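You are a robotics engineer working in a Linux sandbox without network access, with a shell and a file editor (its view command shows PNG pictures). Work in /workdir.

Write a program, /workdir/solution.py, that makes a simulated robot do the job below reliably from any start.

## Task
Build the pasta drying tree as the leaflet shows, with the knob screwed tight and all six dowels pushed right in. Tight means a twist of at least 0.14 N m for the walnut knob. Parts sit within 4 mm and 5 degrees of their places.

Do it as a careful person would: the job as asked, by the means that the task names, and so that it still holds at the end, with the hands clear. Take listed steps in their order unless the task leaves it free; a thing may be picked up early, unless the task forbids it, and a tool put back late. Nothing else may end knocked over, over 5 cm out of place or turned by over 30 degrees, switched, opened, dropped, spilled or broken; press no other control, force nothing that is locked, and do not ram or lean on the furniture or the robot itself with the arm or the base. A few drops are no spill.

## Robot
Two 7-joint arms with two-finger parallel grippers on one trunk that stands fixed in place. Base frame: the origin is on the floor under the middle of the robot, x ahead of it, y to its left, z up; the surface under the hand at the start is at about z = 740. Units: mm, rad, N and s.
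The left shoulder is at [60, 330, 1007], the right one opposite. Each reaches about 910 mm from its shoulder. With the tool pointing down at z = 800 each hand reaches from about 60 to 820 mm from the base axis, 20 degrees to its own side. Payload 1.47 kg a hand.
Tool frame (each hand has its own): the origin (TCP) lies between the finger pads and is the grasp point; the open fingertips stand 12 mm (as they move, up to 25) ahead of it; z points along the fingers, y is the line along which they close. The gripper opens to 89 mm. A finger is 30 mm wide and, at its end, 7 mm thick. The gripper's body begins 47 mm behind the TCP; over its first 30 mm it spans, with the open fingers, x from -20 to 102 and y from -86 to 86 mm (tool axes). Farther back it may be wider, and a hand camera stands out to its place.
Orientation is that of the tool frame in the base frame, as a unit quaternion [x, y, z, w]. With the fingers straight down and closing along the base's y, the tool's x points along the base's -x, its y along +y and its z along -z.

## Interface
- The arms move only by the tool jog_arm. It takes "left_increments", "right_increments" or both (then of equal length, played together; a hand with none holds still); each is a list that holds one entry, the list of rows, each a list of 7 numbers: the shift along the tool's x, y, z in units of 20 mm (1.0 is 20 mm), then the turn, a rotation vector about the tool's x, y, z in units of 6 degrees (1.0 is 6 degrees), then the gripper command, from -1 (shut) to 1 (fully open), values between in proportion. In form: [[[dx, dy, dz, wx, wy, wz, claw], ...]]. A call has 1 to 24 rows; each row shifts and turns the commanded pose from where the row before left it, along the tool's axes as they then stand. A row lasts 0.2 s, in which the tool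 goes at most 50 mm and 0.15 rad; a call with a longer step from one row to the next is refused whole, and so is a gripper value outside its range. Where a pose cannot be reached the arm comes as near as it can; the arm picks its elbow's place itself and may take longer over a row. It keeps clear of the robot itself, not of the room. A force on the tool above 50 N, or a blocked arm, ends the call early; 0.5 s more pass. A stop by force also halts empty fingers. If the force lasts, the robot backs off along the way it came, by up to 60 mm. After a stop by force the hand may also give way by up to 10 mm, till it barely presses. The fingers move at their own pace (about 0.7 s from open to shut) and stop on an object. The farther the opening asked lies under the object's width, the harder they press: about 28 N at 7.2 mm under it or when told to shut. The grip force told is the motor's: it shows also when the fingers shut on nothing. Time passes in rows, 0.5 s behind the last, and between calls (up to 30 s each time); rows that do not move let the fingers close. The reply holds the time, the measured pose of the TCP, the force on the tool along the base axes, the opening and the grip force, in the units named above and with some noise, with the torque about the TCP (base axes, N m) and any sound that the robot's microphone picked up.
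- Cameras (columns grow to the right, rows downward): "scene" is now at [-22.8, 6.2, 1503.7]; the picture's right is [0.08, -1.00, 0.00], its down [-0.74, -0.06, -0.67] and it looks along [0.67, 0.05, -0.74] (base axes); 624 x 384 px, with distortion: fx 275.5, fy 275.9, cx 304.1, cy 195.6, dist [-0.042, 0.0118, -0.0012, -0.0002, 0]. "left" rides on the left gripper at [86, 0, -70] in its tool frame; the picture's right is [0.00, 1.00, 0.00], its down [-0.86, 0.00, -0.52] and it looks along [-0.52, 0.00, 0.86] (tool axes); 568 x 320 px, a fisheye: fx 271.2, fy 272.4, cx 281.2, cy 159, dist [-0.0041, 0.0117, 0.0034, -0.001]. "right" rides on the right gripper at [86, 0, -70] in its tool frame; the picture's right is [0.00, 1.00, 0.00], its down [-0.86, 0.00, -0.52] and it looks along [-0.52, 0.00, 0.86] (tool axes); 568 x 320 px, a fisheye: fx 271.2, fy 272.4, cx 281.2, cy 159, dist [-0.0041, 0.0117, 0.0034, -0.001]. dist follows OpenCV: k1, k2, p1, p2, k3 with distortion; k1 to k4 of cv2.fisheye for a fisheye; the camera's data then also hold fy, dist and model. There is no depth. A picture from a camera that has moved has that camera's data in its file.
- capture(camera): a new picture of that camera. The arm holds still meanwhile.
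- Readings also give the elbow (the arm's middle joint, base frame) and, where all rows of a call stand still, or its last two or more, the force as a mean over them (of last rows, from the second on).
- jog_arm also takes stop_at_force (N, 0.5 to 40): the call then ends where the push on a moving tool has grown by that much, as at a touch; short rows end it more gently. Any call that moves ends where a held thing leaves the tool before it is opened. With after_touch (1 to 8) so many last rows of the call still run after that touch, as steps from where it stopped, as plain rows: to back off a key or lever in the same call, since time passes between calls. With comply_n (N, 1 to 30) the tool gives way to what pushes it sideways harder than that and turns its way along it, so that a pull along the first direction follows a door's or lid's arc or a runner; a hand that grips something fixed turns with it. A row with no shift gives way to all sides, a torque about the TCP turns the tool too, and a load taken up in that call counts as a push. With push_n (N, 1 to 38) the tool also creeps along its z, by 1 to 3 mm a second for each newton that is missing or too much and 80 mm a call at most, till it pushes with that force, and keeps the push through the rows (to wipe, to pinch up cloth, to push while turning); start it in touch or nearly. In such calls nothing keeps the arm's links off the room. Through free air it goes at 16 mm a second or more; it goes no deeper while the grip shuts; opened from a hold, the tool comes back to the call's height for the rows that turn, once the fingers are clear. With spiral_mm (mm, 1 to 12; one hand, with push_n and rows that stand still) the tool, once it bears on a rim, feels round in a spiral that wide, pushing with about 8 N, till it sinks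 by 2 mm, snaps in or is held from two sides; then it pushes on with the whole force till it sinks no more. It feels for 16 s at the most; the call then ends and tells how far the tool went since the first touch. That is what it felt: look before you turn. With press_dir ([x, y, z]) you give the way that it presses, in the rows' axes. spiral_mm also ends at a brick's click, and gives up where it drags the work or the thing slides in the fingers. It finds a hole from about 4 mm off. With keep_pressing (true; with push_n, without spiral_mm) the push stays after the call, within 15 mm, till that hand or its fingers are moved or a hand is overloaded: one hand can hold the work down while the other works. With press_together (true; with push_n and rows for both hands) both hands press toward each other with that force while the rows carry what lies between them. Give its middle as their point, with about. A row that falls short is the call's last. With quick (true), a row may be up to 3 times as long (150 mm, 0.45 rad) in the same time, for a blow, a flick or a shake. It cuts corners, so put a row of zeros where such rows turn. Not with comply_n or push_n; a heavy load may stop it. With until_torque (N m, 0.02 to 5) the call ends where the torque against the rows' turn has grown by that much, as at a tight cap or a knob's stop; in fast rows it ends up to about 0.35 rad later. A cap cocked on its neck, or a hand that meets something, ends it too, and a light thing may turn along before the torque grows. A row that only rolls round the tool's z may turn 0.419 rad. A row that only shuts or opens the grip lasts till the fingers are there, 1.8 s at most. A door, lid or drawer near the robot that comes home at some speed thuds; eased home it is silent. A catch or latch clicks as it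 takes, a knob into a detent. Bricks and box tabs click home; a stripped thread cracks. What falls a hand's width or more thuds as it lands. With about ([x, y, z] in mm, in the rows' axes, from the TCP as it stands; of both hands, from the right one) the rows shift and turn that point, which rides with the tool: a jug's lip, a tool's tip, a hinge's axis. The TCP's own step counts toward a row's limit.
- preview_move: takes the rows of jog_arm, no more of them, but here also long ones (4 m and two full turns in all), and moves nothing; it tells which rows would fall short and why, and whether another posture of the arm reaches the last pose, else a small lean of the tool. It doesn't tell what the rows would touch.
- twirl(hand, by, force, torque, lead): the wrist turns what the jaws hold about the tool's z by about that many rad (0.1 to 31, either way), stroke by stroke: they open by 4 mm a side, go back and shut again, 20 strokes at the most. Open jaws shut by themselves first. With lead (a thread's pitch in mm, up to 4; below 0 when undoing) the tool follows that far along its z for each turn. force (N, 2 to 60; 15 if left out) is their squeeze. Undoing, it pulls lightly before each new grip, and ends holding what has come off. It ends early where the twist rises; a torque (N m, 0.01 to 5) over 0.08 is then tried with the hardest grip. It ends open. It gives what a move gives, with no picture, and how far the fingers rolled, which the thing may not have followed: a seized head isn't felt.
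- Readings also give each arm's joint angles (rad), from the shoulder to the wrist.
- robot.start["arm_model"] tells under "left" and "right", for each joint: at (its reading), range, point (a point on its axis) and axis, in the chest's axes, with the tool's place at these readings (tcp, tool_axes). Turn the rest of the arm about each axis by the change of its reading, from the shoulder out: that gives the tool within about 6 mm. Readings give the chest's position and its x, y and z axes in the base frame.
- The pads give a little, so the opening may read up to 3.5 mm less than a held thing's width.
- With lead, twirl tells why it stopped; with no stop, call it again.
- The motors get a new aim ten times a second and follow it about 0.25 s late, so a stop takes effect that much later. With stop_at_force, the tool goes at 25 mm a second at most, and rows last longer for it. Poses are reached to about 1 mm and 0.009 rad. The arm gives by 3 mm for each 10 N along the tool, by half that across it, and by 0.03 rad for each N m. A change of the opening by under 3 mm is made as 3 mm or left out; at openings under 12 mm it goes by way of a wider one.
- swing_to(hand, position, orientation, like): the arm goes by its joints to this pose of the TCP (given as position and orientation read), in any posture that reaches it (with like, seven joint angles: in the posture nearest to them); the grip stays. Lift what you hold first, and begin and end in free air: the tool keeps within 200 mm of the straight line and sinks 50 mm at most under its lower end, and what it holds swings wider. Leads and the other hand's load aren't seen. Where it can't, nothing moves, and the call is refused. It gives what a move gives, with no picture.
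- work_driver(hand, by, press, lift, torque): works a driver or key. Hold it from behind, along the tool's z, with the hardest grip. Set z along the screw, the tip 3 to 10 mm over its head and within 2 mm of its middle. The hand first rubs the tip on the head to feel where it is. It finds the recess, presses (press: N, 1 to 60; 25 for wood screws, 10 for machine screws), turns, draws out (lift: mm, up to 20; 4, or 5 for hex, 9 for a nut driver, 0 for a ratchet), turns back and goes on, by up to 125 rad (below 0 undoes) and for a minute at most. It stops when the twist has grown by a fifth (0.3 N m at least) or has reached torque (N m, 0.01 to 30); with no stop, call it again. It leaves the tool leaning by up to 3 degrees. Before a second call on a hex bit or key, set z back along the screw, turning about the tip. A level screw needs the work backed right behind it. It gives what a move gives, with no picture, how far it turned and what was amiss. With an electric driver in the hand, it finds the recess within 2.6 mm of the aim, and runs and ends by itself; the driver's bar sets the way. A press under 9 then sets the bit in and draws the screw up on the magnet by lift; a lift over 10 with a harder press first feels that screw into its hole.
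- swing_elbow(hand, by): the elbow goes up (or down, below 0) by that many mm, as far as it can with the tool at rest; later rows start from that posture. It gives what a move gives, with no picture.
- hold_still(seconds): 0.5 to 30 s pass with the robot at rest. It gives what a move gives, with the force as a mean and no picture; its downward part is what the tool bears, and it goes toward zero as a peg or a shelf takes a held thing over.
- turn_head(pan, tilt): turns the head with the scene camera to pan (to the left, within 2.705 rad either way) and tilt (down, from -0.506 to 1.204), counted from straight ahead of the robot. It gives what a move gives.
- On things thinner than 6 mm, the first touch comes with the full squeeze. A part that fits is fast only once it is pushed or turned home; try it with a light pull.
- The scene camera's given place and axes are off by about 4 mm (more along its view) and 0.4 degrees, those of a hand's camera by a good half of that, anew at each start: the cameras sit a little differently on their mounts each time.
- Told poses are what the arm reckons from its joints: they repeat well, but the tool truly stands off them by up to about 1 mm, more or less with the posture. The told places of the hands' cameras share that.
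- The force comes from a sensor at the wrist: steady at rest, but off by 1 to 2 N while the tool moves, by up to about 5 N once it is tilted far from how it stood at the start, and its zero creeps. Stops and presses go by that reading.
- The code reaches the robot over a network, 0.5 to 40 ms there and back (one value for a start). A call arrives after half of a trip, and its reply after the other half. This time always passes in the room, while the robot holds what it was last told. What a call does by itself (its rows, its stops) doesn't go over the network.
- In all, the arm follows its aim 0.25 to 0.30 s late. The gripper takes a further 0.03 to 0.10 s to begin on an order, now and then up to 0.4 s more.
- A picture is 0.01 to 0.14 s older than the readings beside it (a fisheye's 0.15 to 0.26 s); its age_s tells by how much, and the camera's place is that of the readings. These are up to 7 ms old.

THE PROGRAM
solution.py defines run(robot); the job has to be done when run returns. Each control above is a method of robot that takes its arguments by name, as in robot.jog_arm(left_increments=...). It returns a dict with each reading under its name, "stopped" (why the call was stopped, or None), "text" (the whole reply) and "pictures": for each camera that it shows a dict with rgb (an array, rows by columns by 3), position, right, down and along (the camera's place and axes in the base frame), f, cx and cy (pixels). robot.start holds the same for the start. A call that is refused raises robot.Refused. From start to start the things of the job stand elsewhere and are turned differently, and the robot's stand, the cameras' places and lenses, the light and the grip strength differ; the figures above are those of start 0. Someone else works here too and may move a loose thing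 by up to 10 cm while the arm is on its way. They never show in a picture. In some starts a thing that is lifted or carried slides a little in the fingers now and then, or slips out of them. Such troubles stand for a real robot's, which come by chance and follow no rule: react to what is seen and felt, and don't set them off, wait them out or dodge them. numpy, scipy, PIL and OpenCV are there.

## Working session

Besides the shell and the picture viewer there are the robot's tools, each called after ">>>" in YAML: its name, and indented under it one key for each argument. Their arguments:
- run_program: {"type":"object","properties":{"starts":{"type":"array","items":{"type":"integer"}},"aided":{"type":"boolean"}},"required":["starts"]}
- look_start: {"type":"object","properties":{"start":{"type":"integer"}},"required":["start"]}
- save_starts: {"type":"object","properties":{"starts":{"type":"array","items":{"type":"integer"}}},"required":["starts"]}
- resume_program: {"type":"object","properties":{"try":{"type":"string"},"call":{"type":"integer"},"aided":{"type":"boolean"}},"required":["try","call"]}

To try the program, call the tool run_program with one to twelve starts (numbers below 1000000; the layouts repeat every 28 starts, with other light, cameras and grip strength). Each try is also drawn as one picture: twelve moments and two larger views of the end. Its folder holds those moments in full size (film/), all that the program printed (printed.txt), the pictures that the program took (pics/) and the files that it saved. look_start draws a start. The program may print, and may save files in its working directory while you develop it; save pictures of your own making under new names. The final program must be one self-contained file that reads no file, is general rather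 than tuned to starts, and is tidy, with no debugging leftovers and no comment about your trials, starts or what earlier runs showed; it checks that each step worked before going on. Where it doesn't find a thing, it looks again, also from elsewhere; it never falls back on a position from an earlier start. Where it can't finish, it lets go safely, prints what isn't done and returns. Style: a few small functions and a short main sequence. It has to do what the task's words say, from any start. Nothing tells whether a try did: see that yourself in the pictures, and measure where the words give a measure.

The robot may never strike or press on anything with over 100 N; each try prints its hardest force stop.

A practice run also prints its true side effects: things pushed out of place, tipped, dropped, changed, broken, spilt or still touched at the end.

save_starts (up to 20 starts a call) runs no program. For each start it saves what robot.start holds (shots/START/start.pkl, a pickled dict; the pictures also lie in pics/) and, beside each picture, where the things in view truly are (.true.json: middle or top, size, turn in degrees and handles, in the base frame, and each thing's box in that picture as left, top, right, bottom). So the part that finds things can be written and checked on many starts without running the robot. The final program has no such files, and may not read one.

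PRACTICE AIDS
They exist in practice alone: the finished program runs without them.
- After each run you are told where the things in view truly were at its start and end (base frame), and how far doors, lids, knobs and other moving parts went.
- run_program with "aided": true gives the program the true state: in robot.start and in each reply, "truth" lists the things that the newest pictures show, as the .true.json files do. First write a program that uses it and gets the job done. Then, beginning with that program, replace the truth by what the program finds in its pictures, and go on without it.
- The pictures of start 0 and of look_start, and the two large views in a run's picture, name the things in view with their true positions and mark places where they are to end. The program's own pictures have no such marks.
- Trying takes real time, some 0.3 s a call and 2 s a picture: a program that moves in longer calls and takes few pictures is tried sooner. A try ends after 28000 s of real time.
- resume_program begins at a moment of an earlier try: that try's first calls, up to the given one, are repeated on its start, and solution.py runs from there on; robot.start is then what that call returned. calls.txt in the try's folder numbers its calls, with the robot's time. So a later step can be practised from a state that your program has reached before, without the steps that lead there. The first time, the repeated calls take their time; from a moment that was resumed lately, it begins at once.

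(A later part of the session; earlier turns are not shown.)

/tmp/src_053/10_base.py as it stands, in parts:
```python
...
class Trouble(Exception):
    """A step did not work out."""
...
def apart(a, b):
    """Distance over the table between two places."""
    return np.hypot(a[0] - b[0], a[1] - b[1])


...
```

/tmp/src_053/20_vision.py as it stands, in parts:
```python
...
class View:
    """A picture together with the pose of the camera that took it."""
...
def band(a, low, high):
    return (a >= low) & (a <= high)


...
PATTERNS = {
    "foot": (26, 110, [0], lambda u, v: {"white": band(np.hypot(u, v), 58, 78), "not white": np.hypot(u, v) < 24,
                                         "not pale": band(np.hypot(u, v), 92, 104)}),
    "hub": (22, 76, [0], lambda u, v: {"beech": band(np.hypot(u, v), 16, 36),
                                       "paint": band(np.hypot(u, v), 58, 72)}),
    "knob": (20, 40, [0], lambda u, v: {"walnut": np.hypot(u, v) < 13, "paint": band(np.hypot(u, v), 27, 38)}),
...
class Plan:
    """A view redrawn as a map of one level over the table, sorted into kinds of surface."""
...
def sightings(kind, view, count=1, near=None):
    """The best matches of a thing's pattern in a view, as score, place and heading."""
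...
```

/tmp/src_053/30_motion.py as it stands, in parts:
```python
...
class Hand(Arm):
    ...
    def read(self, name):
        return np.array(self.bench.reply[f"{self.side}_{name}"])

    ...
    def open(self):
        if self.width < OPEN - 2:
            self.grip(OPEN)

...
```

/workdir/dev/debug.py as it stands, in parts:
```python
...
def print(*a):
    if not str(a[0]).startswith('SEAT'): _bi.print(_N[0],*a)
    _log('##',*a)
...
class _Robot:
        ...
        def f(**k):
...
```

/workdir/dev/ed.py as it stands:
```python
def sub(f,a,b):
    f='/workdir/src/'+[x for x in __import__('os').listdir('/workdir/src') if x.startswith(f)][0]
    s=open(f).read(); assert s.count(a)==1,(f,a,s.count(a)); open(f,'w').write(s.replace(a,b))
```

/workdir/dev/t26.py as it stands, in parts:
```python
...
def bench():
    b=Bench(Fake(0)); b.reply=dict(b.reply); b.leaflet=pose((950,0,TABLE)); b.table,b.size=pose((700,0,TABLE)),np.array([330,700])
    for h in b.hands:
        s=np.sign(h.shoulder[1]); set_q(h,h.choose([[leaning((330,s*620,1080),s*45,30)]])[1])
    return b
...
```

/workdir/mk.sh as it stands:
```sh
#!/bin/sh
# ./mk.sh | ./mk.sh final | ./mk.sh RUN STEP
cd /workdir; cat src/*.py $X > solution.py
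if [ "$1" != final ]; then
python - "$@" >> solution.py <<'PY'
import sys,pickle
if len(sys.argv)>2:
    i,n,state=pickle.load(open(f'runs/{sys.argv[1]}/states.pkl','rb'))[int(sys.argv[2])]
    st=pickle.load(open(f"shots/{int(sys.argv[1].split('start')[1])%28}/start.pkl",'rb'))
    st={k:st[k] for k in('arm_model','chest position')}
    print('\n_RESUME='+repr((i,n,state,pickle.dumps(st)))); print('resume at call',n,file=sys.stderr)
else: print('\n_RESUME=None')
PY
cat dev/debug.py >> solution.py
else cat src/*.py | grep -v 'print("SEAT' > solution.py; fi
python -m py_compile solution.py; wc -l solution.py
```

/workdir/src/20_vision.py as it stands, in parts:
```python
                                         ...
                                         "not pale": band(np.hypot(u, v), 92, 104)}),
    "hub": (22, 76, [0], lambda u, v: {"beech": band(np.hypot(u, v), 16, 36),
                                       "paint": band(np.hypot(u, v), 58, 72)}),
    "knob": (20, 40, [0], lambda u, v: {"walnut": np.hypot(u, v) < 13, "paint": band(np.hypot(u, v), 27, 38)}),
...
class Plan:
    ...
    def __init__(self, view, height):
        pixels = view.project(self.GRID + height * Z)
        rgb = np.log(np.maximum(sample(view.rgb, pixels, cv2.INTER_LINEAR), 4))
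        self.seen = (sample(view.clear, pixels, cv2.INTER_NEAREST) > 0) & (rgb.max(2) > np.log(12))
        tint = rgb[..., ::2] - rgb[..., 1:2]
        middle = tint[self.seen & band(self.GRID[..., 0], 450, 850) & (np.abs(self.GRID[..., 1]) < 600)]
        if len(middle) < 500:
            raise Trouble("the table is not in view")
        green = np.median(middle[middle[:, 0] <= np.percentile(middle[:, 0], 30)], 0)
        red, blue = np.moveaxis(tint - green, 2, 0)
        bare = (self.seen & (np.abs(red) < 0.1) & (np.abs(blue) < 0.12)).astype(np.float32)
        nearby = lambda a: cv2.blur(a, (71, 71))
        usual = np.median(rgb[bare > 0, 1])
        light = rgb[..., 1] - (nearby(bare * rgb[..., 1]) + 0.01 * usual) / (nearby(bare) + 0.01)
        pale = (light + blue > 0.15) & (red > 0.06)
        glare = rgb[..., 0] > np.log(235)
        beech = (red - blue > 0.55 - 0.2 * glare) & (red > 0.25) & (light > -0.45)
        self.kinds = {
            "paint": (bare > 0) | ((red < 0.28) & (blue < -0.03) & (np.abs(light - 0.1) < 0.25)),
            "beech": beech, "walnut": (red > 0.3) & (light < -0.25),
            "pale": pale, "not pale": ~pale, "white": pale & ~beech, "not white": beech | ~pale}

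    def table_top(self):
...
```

```bash
cd /workdir; grep -a "sighting hub" runs/056_start339/log.txt | head -40; cat > dev/t32.py <<'EOF'
exec(open('/workdir/dev/load.py').read())
from PIL import Image
import re,os
def load(f):
    d=json.load(open(f[:-4]+'.json')); d['rgb']=np.array(Image.open(f).convert('RGB')); return View(d)
R=lambda u,v,a,b: band(np.hypot(u,v),a,b)
_init=Plan.__init__
def init(s,*a):
    _init(s,*a); s.kinds['not beech']=~s.kinds['beech']
Plan.__init__=init
V={'old':PATTERNS['hub'],
   'nb':(22,76,[0],lambda u,v:{'beech':R(u,v,16,36),'paint':R(u,v,58,72),'not beech':R(u,v,58,72)}),
   'nb2':(22,76,[0],lambda u,v:{'beech':R(u,v,12,32),'paint':R(u,v,58,72),'not beech':R(u,v,58,72)}),
   }
cases=[]
seen=set()
for d in sorted(glob.glob('/workdir/runs/*_start*'),reverse=True):
    if not os.path.exists(d+'/log.txt'): continue
    pics=sorted(glob.glob(d+'/pics/*_scene.png'),key=lambda f:int(os.path.basename(f).split('_')[0]))
    pics=[p for p in pics if not os.path.basename(p).startswith('000')]
    L=[l for l in open(d+'/log.txt',errors='ignore') if ' truth scene' in l]
    if len(L)!=len(pics): continue
    for p,l in zip(pics,L):
        m=re.search(r'hub \[(-?[\d.]+), (-?[\d.]+), (-?[\d.]+)\] (-?\d+)/(\d+)',l)
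        if m and float(m[3])<800:
            key=(round(float(m[1])/5),round(float(m[2])/5),m[5])
            if key in seen: continue
            seen.add(key); cases.append((p,np.array([float(m[i]) for i in(1,2,3)]),m[5]))
print(len(cases))
for p,t,tilt in cases:
    v=load(p); out=[]
    for k,pat in V.items():
        PATTERNS['hub']=pat
        try: f=sightings('hub',v,5)
        except Trouble: continue
        true=max([s for s,q,a in f if apart(q,t)<65],default=0); junk=max([s for s,q,a in f if apart(q,t)>=65],default=0)
        err=min([apart(q,t) for s,q,a in f])
        out.append(f'{k} {true:.2f}/{junk:.2f} e{err:3.0f}')
    print(p.split('runs/')[1].ljust(36),t,tilt,' | '.join(out))
EOF
python dev/t32.py
```

```text
17 ## SEAT sighting hub 0.82 [ 725.  -307.5  740. ] 0.0
84 ## SEAT sighting hub 0.47 [935.  442.5 740. ] 0.0
86 ## SEAT sighting hub 0.46 [952.5 235.  740. ] 0.0
99 ## SEAT sighting hub 0.51 [962.5 242.5 740. ] 0.0
113 ## SEAT sighting hub 0.45 [962.5 220.  740. ] 0.0
125 ## SEAT sighting hub 0.46 [952.5 232.5 740. ] 0.0
127 ## SEAT sighting hub 0.46 [952.5 235.  740. ] 0.0
140 ## SEAT sighting hub 0.52 [960.  242.5 740. ] 0.0
153 ## SEAT sighting hub 0.46 [945. 440. 740.] 0.0
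165 ## SEAT sighting hub 0.45 [935. 445. 740.] 0.0
167 ## SEAT sighting hub 0.44 [950. 235. 740.] 0.0
180 ## SEAT sighting hub 0.52 [960. 245. 740.] 0.0
193 ## SEAT sighting hub 0.44 [947.5 437.5 740. ] 0.0
205 ## SEAT sighting hub 0.46 [952.5 230.  740. ] 0.0
207 ## SEAT sighting hub 0.45 [952.5 235.  740. ] 0.0
220 ## SEAT sighting hub 0.52 [960. 245. 740.] 0.0
233 ## SEAT sighting hub 0.47 [960.  222.5 740. ] 0.0
245 ## SEAT sighting hub 0.41 [ 767.5 -575.   740. ] 0.0
247 ## SEAT sighting hub 0.42 [ 770.  -577.5  740. ] 0.0
260 ## SEAT sighting hub 0.52 [960. 245. 740.] 0.0
273 ## SEAT sighting hub 0.46 [960.  222.5 740. ] 0.0
285 ## SEAT sighting hub 0.47 [935. 445. 740.] 0.0
287 ## SEAT sighting hub 0.44 [952.5 235.  740. ] 0.0
300 ## SEAT sighting hub 0.52 [960. 245. 740.] 0.0
313 ## SEAT sighting hub 0.42 [942.5 437.5 740. ] 0.0
325 ## SEAT sighting hub 0.46 [952.5 230.  740. ] 0.0
327 ## SEAT sighting hub 0.41 [ 767.5 -575.   740. ] 0.0
340 ## SEAT sighting hub 0.53 [960. 245. 740.] 0.0
353 ## SEAT sighting hub 0.44 [942.5 440.  740. ] 0.0
365 ## SEAT sighting hub 0.41 [ 770. -575.  740.] 0.0
367 ## SEAT sighting hub 0.45 [952.5 232.5 740. ] 0.0
380 ## SEAT sighting hub 0.5 [960. 245. 740.] 0.0
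393 ## SEAT sighting hub 0.46 [962.5 220.  740. ] 0.0
405 ## SEAT sighting hub 0.45 [952.5 232.5 740. ] 0.0
407 ## SEAT sighting hub 0.41 [ 765. -575.  740.] 0.0
420 ## SEAT sighting hub 0.52 [960.  242.5 740. ] 0.0
433 ## SEAT sighting hub 0.46 [945.  437.5 740. ] 0.0
106
056_start373/pics/020_scene.png      [ 659. -292.  758.] 0 old 0.89/0.51 e  3 | nb 0.89/0.36 e  3 | nb2 0.88/0.40 e  4
056_start372/pics/020_scene.png      [ 654. -344.  758.] 0 old 0.86/0.51 e  2 | nb 0.86/0.32 e  2 | nb2 0.87/0.35 e  4
056_start371/pics/019_scene.png      [469. 153. 758.] 0 old 0.97/0.50 e  1 | nb 0.97/0.32 e  1 | nb2 0.94/0.35 e  1
056_start370/pics/019_scene.png      [ 681. -182.  758.] 0 old 0.93/0.49 e 13 | nb 0.93/0.30 e 13 | nb2 0.93/0.33 e 15
056_start340/pics/019_scene.png      [ 601. -215.  758.] 0 old 0.92/0.50 e 11 | nb 0.92/0.30 e 11 | nb2 0.90/0.34 e 14
056_start339/pics/020_scene.png      [ 736. -305.  758.] 0 old 0.82/0.47 e 11 | nb 0.82/0.29 e 11 | nb2 0.82/0.31 e  6
056_start339/pics/103_scene.png      [ 738. -530.  780.] 90 old 0.39/0.47 e 52 | nb 0.39/0.28 e 52 | nb2 0.45/0.32 e 58
056_start338/pics/020_scene.png      [ 760. -340.  758.] 0 old 0.81/0.51 e  7 | nb 0.81/0.29 e  7 | nb2 0.82/0.32 e  8
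053_start369/pics/019_scene.png      [ 668. -355.  758.] 0 old 0.86/0.50 e  2 | nb 0.86/0.30 e  2 | nb2 0.87/0.34 e  3
053_start365/pics/020_scene.png      [ 538. -117.  758.] 0 old 0.92/0.50 e  7 | nb 0.92/0.29 e  7 | nb2 0.91/0.33 e  7
053_start360/pics/019_scene.png      [ 613. -372.  758.] 0 old 0.87/0.51 e  2 | nb 0.87/0.29 e  2 | nb2 0.85/0.32 e  2
052_start364/pics/019_scene.png      [780. -83. 758.] 0 old 0.83/0.50 e  8 | nb 0.82/0.35 e  6 | nb2 0.82/0.40 e  6
052_start363/pics/019_scene.png      [ 812. -196.  758.] 0 old 0.80/0.48 e 11 | nb 0.80/0.34 e 11 | nb2 0.79/0.41 e 10
052_start362/pics/019_scene.png      [ 651. -200.  758.] 0 old 0.84/0.49 e  3 | nb 0.84/0.28 e  3 | nb2 0.83/0.31 e  6
052_start361/pics/020_scene.png      [ 605. -356.  758.] 0 old 0.91/0.51 e  8 | nb 0.91/0.30 e  8 | nb2 0.89/0.35 e  8
052_start1019/pics/019_scene.png     [ 685. -339.  758.] 0 old 0.79/0.48 e 11 | nb 0.79/0.29 e 11 | nb2 0.84/0.33 e 16
038_start359/pics/020_scene.png      [ 799. -289.  758.] 0 old 0.76/0.49 e  4 | nb 0.76/0.34 e  4 | nb2 0.75/0.39 e  7
038_start358/pics/020_scene.png      [ 824. -470.  758.] 0 old 0.76/0.49 e 13 | nb 0.74/0.34 e 12 | nb2 0.73/0.39 e 12
038_start357/pics/019_scene.png      [529.  88. 758.] 0 old 0.94/0.50 e 12 | nb 0.94/0.29 e 12 | nb2 0.92/0.33 e 16
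038_start356/pics/021_scene.png      [565. -44. 758.] 0 old 0.96/0.51 e  3 | nb 0.96/0.32 e  3 | nb2 0.93/0.37 e  2
038_start355/pics/020_scene.png      [ 659. -445.  758.] 0 old 0.85/0.52 e  5 | nb 0.85/0.35 e  5 | nb2 0.86/0.40 e  7
038_start354/pics/019_scene.png      [ 589. -276.  758.] 0 old 0.93/0.50 e  7 | nb 0.93/0.30 e  7 | nb2 0.92/0.34 e  9
038_start353/pics/019_scene.png      [650. -22. 758.] 0 old 0.86/0.46 e  3 | nb 0.86/0.33 e  3 | nb2 0.84/0.37 e  4
038_start352/pics/019_scene.png      [ 740. -495.  758.] 0 old 0.53/0.48 e 20 | nb 0.51/0.32 e 12 | nb2 0.56/0.37 e 15
038_start351/pics/020_scene.png      [ 564. -530.  758.] 0 old 0.78/0.50 e  5 | nb 0.78/0.29 e  5 | nb2 0.78/0.31 e  7
038_start350/pics/020_scene.png      [ 737. -206.  758.] 0 old 0.82/0.49 e  7 | nb 0.82/0.29 e  7 | nb2 0.84/0.33 e  8
038_start349/pics/020_scene.png      [ 675. -335.  758.] 0 old 0.87/0.49 e 17 | nb 0.87/0.33 e 17 | nb2 0.90/0.37 e 18
038_start348/pics/020_scene.png      [ 723. -420.  758.] 0 old 0.80/0.50 e  7 | nb 0.80/0.35 e  7 | nb2 0.80/0.40 e  5
037_start346/pics/019_scene.png      [ 684. -312.  758.] 0 old 0.85/0.49 e 15 | nb 0.85/0.29 e 15 | nb2 0.87/0.33 e 13
037_start338/pics/103_scene.png      [ 768. -347.  758.] 0 old 0.80/0.51 e  8 | nb 0.80/0.29 e 10 | nb2 0.80/0.32 e  9
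036_start333/pics/161_scene.png      [ 606. -140.  780.] 90 old 0.77/0.51 e 14 | nb 0.77/0.30 e 14 | nb2 0.75/0.33 e 15
036_start333/pics/209_scene.png      [ 565. -349.  758.] 0 old 0.91/0.51 e  8 | nb 0.91/0.30 e  8 | nb2 0.89/0.32 e  8
036_start331/pics/152_scene.png      [ 689. -196.  758.] 180 old 0.69/0.48 e  4 | nb 0.69/0.30 e  4 | nb2 0.70/0.35 e  2
036_start330/pics/152_scene.png      [600.   5. 758.] 0 old 0.56/0.51 e  8 | nb 0.56/0.34 e  8 | nb2 0.55/0.41 e  8
036_start329/pics/106_scene.png      [592. -23. 758.] 0 old 0.86/0.50 e  8 | nb 0.86/0.29 e  8 | nb2 0.85/0.31 e  8
036_start328/pics/111_scene.png      [ 607. -104.  758.] 0 old 0.92/0.51 e  5 | nb 0.92/0.31 e  5 | nb2 0.92/0.35 e  5
036_start327/pics/112_scene.png      [ 555. -251.  758.] 0 old 0.71/0.49 e  9 | nb 0.71/0.28 e  9 | nb2 0.71/0.31 e  8
036_start326/pics/156_scene.png      [ 617. -106.  758.] 0 old 0.71/0.50 e  5 | nb 0.71/0.29 e  5 | nb2 0.71/0.32 e  7
036_start325/pics/155_scene.png      [ 717. -170.  758.] 180 old 0.77/0.45 e  5 | nb 0.77/0.27 e  5 | nb2 0.77/0.29 e  2
036_start324/pics/063_scene.png      [ 742. -499.  758.] 0 old 0.62/0.48 e 24 | nb 0.52/0.30 e 11 | nb2 0.55/0.35 e 17
036_start319/pics/107_scene.png      [ 709. -365.  758.] 0 old 0.86/0.51 e 15 | nb 0.86/0.29 e 15 | nb2 0.87/0.32 e 17
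036_start304/pics/058_scene.png      [ 613. -373.  758.] 0 old 0.85/0.52 e  6 | nb 0.85/0.30 e  6 | nb2 0.84/0.33 e  8
035_start323/pics/130_scene.png      [ 591. -354.  758.] 0 old 0.90/0.49 e  2 | nb 0.90/0.29 e  2 | nb2 0.90/0.31 e  4
035_start323/pics/176_scene.png      [ 699. -266.  758.] 0 old 0.71/0.50 e  2 | nb 0.71/0.29 e  2 | nb2 0.72/0.31 e  4
035_start322/pics/114_scene.png      [ 793. -134.  758.] 0 old 0.77/0.48 e  2 | nb 0.77/0.32 e  2 | nb2 0.77/0.37 e  2
035_start322/pics/153_scene.png      [ 743. -132.  758.] 0 old 0.87/0.49 e  7 | nb 0.87/0.32 e  7 | nb2 0.85/0.36 e  5
035_start321/pics/100_scene.png      [ 698. -291.  758.] 0 old 0.81/0.48 e  3 | nb 0.81/0.27 e  3 | nb2 0.80/0.30 e  6
035_start321/pics/142_scene.png      [ 696. -308.  758.] 0 old 0.84/0.49 e  1 | nb 0.84/0.28 e  1 | nb2 0.83/0.31 e  4
035_start320/pics/150_scene.png      [ 732. -402.  758.] 0 old 0.82/0.49 e  6 | nb 0.82/0.29 e  6 | nb2 0.85/0.33 e  6
035_start320/pics/190_scene.png      [ 723. -395.  758.] 0 old 0.81/0.50 e  6 | nb 0.81/0.29 e  6 | nb2 0.84/0.33 e  6
035_start319/pics/109_scene.png      [ 658. -317.  780.] 90 old 0.73/0.50 e  7 | nb 0.71/0.30 e 12 | nb2 0.78/0.32 e 12
035_start318/pics/165_scene.png      [ 655. -237.  758.] 0 old 0.85/0.51 e 18 | nb 0.85/0.39 e 18 | nb2 0.84/0.47 e 14
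035_start318/pics/205_scene.png      [ 601. -244.  758.] 0 old 0.86/0.52 e 15 | nb 0.86/0.38 e 15 | nb2 0.86/0.47 e 13
035_start317/pics/145_scene.png      [ 587. -319.  758.] 0 old 0.84/0.51 e  7 | nb 0.84/0.30 e  7 | nb2 0.84/0.32 e 11
035_start317/pics/187_scene.png      [ 601. -300.  758.] 0 old 0.84/0.51 e  6 | nb 0.84/0.30 e  6 | nb2 0.83/0.32 e 10
035_start316/pics/172_scene.png      [ 674. -200.  758.] 0 old 0.88/0.50 e 10 | nb 0.88/0.29 e 10 | nb2 0.86/0.31 e 11
035_start316/pics/213_scene.png      [647. -99. 758.] 0 old 0.89/0.50 e 11 | nb 0.89/0.29 e 11 | nb2 0.87/0.30 e 11
035_start315/pics/100_scene.png      [528. 135. 758.] 0 old 0.94/0.49 e  0 | nb 0.94/0.28 e  0 | nb2 0.93/0.31 e  4
035_start315/pics/146_scene.png      [567. 149. 758.] 0 old 0.79/0.50 e  5 | nb 0.79/0.29 e  5 | nb2 0.78/0.32 e  5
035_start311/pics/114_scene.png      [ 919. -386.  758.] 180 old 0.53/0.49 e 25 | nb 0.50/0.30 e 23 | nb2 0.51/0.34 e 25
035_start308/pics/145_scene.png      [708. -88. 758.] 0 old 0.87/0.48 e 14 | nb 0.87/0.29 e 14 | nb2 0.89/0.33 e 16
035_start308/pics/186_scene.png      [715. -56. 758.] 0 old 0.89/0.48 e 13 | nb 0.89/0.29 e 13 | nb2 0.89/0.33 e 15
035_start304/pics/163_scene.png      [ 623. -229.  758.] 0 old 0.81/0.51 e  1 | nb 0.81/0.30 e  1 | nb2 0.80/0.33 e  3
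035_start304/pics/204_scene.png      [405. 117. 780.] 90 old 0.94/0.51 e 18 | nb 0.94/0.30 e 18 | nb2 0.94/0.33 e 13
033_start311/pics/182_scene.png      [ 758. -243.  780.] 90 old 0.78/0.49 e 21 | nb 0.69/0.30 e 25 | nb2 0.66/0.34 e 23
033_start310/pics/149_scene.png      [ 774. -416.  758.] 0 old 0.80/0.49 e  4 | nb 0.80/0.29 e  4 | nb2 0.82/0.31 e  7
033_start310/pics/191_scene.png      [ 717. -293.  758.] 0 old 0.85/0.49 e  1 | nb 0.85/0.29 e  1 | nb2 0.85/0.31 e  4
033_start309/pics/103_scene.png      [ 596. -165.  758.] 0 old 0.72/0.50 e  3 | nb 0.72/0.29 e  3 | nb2 0.73/0.32 e  8
033_start309/pics/145_scene.png      [ 643. -273.  758.] 0 old 0.88/0.50 e  4 | nb 0.88/0.29 e  4 | nb2 0.86/0.32 e  6
033_start308/pics/110_scene.png      [694. -32. 758.] 0 old 0.63/0.48 e  7 | nb 0.63/0.29 e  7 | nb2 0.66/0.33 e  2
033_start308/pics/153_scene.png      [691. -66. 758.] 0 old 0.78/0.49 e 11 | nb 0.78/0.29 e 11 | nb2 0.78/0.33 e 14
033_start307/pics/098_scene.png      [ 782. -167.  758.] 0 old 0.81/0.48 e  8 | nb 0.81/0.29 e  8 | nb2 0.81/0.33 e  4
033_start307/pics/137_scene.png      [ 744. -213.  758.] 0 old 0.83/0.47 e  7 | nb 0.83/0.29 e  7 | nb2 0.84/0.33 e  5
033_start306/pics/110_scene.png      [ 658. -216.  758.] 0 old 0.90/0.50 e 13 | nb 0.90/0.29 e 13 | nb2 0.90/0.32 e 13
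033_start306/pics/152_scene.png      [662. -87. 772.] 22 old 0.51/0.50 e  8 | nb 0.50/0.29 e  8 | nb2 0.50/0.31 e 11
033_start305/pics/186_scene.png      [ 603. -262.  758.] 0 old 0.87/0.51 e  7 | nb 0.87/0.30 e  7 | nb2 0.86/0.32 e  7
033_start305/pics/225_scene.png      [ 629. -160.  758.] 180 old 0.87/0.50 e  5 | nb 0.87/0.29 e  5 | nb2 0.86/0.32 e  5
033_start305/pics/286_scene.png      [ 559. -462.  780.] 90 old 0.78/0.50 e 22 | nb 0.77/0.29 e 22 | nb2 0.77/0.32 e 22
033_start305/pics/367_scene.png      [ 564. -460.  780.] 90 old 0.64/0.50 e 14 | nb 0.63/0.30 e 23 | nb2 0.71/0.33 e 33
033_start304/pics/162_scene.png      [ 626. -249.  758.] 0 old 0.82/0.51 e  1 | nb 0.82/0.30 e  1 | nb2 0.82/0.32 e  5
033_start304/pics/200_scene.png      [ 635. -224.  758.] 0 old 0.84/0.51 e  3 | nb 0.84/0.30 e  3 | nb2 0.81/0.32 e  5
033_start303/pics/150_scene.png      [ 812. -328.  758.] 0 old 0.80/0.49 e  7 | nb 0.80/0.36 e 11 | nb2 0.81/0.42 e 12
033_start303/pics/205_scene.png      [ 719. -360.  758.] 0 old 0.85/0.50 e 10 | nb 0.85/0.35 e 10 | nb2 0.84/0.40 e 12
033_start303/pics/265_scene.png      [ 726. -321.  758.] 0 old 0.83/0.49 e 12 | nb 0.83/0.36 e 12 | nb2 0.85/0.41 e 12
033_start302/pics/150_scene.png      [ 827. -370.  758.] 0 old 0.68/0.49 e  8 | nb 0.67/0.36 e  8 | nb2 0.68/0.43 e  6
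033_start302/pics/203_scene.png      [ 765. -310.  758.] 0 old 0.80/0.49 e 11 | nb 0.80/0.36 e 11 | nb2 0.81/0.43 e  9
033_start301/pics/109_scene.png      [566.  65. 758.] 0 old 0.69/0.50 e  8 | nb 0.69/0.29 e  8 | nb2 0.70/0.32 e 10
033_start301/pics/155_scene.png      [ 529. -157.  758.] 180 old 0.87/0.51 e  8 | nb 0.87/0.30 e  8 | nb2 0.86/0.32 e  6
033_start300/pics/152_scene.png      [ 611. -196.  758.] 0 old 0.67/0.49 e  8 | nb 0.67/0.31 e  8 | nb2 0.66/0.35 e  8
033_start300/pics/192_scene.png      [ 606. -198.  758.] 0 old 0.66/0.49 e 12 | nb 0.66/0.30 e 12 | nb2 0.66/0.33 e 12
032_start251/pics/135_scene.png      [615. 130. 774.] 24 old 0.54/0.49 e 18 | nb 0.54/0.29 e 18 | nb2 0.53/0.32 e 21
032_start245/pics/103_scene.png      [503.  99. 758.] 180 old 0.98/0.50 e  7 | nb 0.98/0.29 e  7 | nb2 0.96/0.32 e  6
032_start244/pics/155_scene.png      [ 467. -436.  758.] 0 old 0.86/0.50 e  6 | nb 0.86/0.29 e  6 | nb2 0.87/0.33 e  9
032_start238/pics/101_scene.png      [ 780. -153.  758.] 0 old 0.82/0.50 e  8 | nb 0.81/0.30 e  8 | nb2 0.81/0.35 e  5
032_start234/pics/107_scene.png      [557. -56. 758.] 180 old 0.65/0.50 e 15 | nb 0.65/0.36 e 15 | nb2 0.66/0.42 e 19
032_start226/pics/114_scene.png      [ 663. -177.  780.] 90 old 0.58/0.50 e 43 | nb 0.53/0.29 e 35 | nb2 0.56/0.34 e 46
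032_start224/pics/106_scene.png      [745. -67. 758.] 0 old 0.81/0.48 e  3 | nb 0.81/0.30 e  3 | nb2 0.80/0.34 e  6
027_start167/pics/090_scene.png      [ 818. -205.  758.] 0 old 0.85/0.49 e 11 | nb 0.84/0.31 e 11 | nb2 0.84/0.35 e 16
027_start161/pics/090_scene.png      [ 561. -409.  785.] 4 old 0.00/0.49 e841 | nb 0.00/0.29 e837 | nb2 0.00/0.31 e834
027_start161/pics/112_scene.png      [ 560. -409.  788.] 1 old 0.00/0.50 e841 | nb 0.00/0.29 e838 | nb2 0.00/0.32 e834
027_start141/pics/082_scene.png      [ 544. -118.  758.] 0 old 0.94/0.51 e 11 | nb 0.94/0.29 e 11 | nb2 0.92/0.32 e  9
025_start20/pics/167_scene.png       [ 536. -201.  758.] 0 old 0.89/0.50 e 16 | nb 0.89/0.31 e 16 | nb2 0.87/0.36 e 16
025_start20/pics/197_scene.png       [ 501. -409.  788.] 1 old 0.00/0.50 e475 | nb 0.00/0.30 e380 | nb2 0.00/0.35 e379
025_start2/pics/310_scene.png        [ 587. -432.  781.] 86 old 0.40/0.48 e 24 | nb 0.37/0.32 e 24 | nb2 0.43/0.36 e 17
025_start10/pics/050_scene.png       [ 684. -313.  758.] 0 old 0.85/0.49 e 13 | nb 0.85/0.28 e 13 | nb2 0.87/0.30 e 13
023_start129/pics/083_scene.png      [651. -16. 758.] 0 old 0.84/0.50 e  4 | nb 0.84/0.29 e  4 | nb2 0.80/0.32 e  4
```

```bash
cd /workdir; cat dev/ed.py; python - <<'EOF'
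exec(open('dev/ed.py').read())
sub('20','''    "hub": (22, 76, [0], lambda u, v: {"beech": band(np.hypot(u, v), 16, 36),
                                       "paint": band(np.hypot(u, v), 58, 72)}),''',
'''    "hub": (22, 76, [0], lambda u, v: {"beech": band(np.hypot(u, v), 12, 32), "paint": band(np.hypot(u, v), 58, 72),
                                       "not beech": band(np.hypot(u, v), 58, 72)}),''')
sub('20','''            "beech": beech, "walnut": (red > 0.3) & (light < -0.25),
            "pale": pale, "not pale": ~pale, "white": pale & ~beech, "not white": beech | ~pale}
''','''            "beech": beech, "walnut": (red > 0.3) & (light < -0.25), "pale": pale, "white": pale & ~beech}
        self.kinds.update({f"not {kind}": ~cells for kind, cells in self.kinds.items()})
''')
EOF
cat /tmp/first.py; sed -n 60,140p dev/debug.py; sed -n 66,82p runs/056_start339/calls.txt | cut -c1-200
```

```text
def sub(f,a,b):
    f='/workdir/src/'+[x for x in __import__('os').listdir('/workdir/src') if x.startswith(f)][0]
    s=open(f).read(); assert s.count(a)==1,(f,a,s.count(a)); open(f,'w').write(s.replace(a,b))

_screw_knob=screw_knob; _FIRST=[True]
def screw_knob(bench):
    if _FIRST[0]:
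        _FIRST[0]=False; _N[0]=155; bench.left.claw=1.0; bench.right.claw=-0.5; raise Trouble('resumed')
    _screw_knob(bench); raise SystemExit
        if not any(v.lens is p for p in _PICS): _PICS.append(v.lens)
    _LOG.append(dict(name=name,T0=T,T=R,share=share,about=about,leeway=leeway,call=_N[0],where=_where(),truth=_TRUTH[0],views=[(v.lens,v.camera,np.packbits(v.clear)) for v in views]))
    return R,share
_insist=insist; _STEP=[0]; _STATES={}
def _state(bench):
    d={k:v for k,v in vars(bench).items() if k not in('robot','reply','left','right','hands')}
    return _pk.dumps((d,[{k:v for k,v in vars(h).items() if k!='bench'} for h in(bench.left,bench.right)]))
def insist(bench,step,*a,**k):
    i=_STEP[0]; _STEP[0]+=1; _BENCH[:]=[bench]
    if i==1 and '_DROP_PLAN' in globals(): _DROPS.extend(_DROP_PLAN(bench))
    if _RESUME:
        if i<_RESUME[0]: return True
        if i==_RESUME[0]:
            d,hs=_pk.loads(_RESUME[2]); vars(bench).update(d)
            for h,v in zip((bench.left,bench.right),hs): vars(h).update(v)
    _STATES[i]=(i,_N[0],_state(bench)); _pk.dump(_STATES,open('states.pkl','wb'))
    _log('== STEP',i,step.__name__,'cpu%.0f pic%.0f'%(_T0(),_PT[0]),*[x for x in a if isinstance(x,(str,int))])
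    return _insist(bench,step,*a,**k)
_run=run
def run(robot):
    if _RESUME:
        _N[0]=_RESUME[1]; robot.start={**_pk.loads(_RESUME[3]),**robot.start}
    try: _run(_Robot(robot))
    except Exception: print(_tb.format_exc()[-500:])
    finally: _pk.dump(_LOG,open('fits.pkl','wb')); _pk.dump(_SW,open('swings.pkl','wb'))
66 106.5 s jog_arm
67 108.7 s jog_arm
68 110.1 s swing_to
69 111.3 s swing_to
70 112.3 s swing_to
71 113.4 s swing_to
72 114.4 s swing_to
73 114.8 s jog_arm
74 116.7 s jog_arm
75 118.3 s jog_arm
76 120.2 s jog_arm
77 121.3 s swing_to
78 122.4 s hold_still
79 123.8 s swing_to
80 125.9 s swing_to
81 127.2 s swing_to
82 128.4 s hold_still
```

```bash
cd /workdir; cat > /tmp/first.py <<'EOF'

_push_on=push_on; _FIRST=[True]
def push_on(bench,name):
    if _FIRST[0]:
        _FIRST[0]=False; _N[0]=72; bench.left.claw=1.0; bench.right.claw=-1; raise Trouble('resumed')
    _push_on(bench,name); raise SystemExit
EOF
X=/tmp/first.py ./mk.sh 056_start339 2
```

```text
1527 solution.pyresume at call 46
```

>>> resume_program:
  try: "056_start339"
  call: 72
  aided: true

```text
start 339: the program ran to its end; ended at 454 s after 249 calls; force stops 0; side effects: none; picture: runs/057_start339/film.png
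truly, at the start (base frame, mm): marble foot middle [626.0, -81.0, 772.0], turned 169.0 degrees; beech post middle [596.0, -411.0, 753.0], turned 73.0 degrees; six-sided hub middle [736.0, -305.0, 758.0], turned -71.0 degrees; birch dowel middle [544.0, 193.0, 757.0], turned -11.0 degrees; birch dowel middle [583.0, 185.0, 757.0], turned -11.0 degrees; birch dowel middle [622.0, 177.0, 757.0], turned -11.0 degrees; birch dowel middle [663.0, 169.0, 757.0], turned 169.0 degrees; birch dowel middle [701.0, 161.0, 757.0], turned -11.0 degrees; birch dowel middle [740.0, 153.0, 757.0], turned -11.0 degrees; walnut knob middle [695.0, -418.0, 758.0], turned -162.0 degrees; dowel rest middle [643.0, 173.0, 748.0], turned -101.0 degrees
truly, at the end (base frame, mm): marble foot middle [624.0, -81.0, 772.0], turned 170.0 degrees; beech post middle [624.0, -81.0, 922.0], turned -69.0 degrees; six-sided hub middle [624.0, -81.0, 1052.0], turned -129.0 degrees; birch dowel middle [544.0, 193.0, 757.0], turned -11.0 degrees; birch dowel middle [583.0, 185.0, 757.0], turned -11.0 degrees; birch dowel middle [622.0, 177.0, 757.0], turned -11.0 degrees; birch dowel middle [663.0, 169.0, 757.0], turned 169.0 degrees; birch dowel middle [701.0, 161.0, 757.0], turned -11.0 degrees; birch dowel middle [740.0, 153.0, 757.0], turned -11.0 degrees; walnut knob middle [695.0, -418.0, 758.0], turned -162.0 degrees
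72 Setback: resumed
120 Setback: the hub is not where it was
168 Setback: the hub is not where it was
228 Setback: the hub has slipped out of the fingers
263 Setback: the hub has slipped out of the fingers
```

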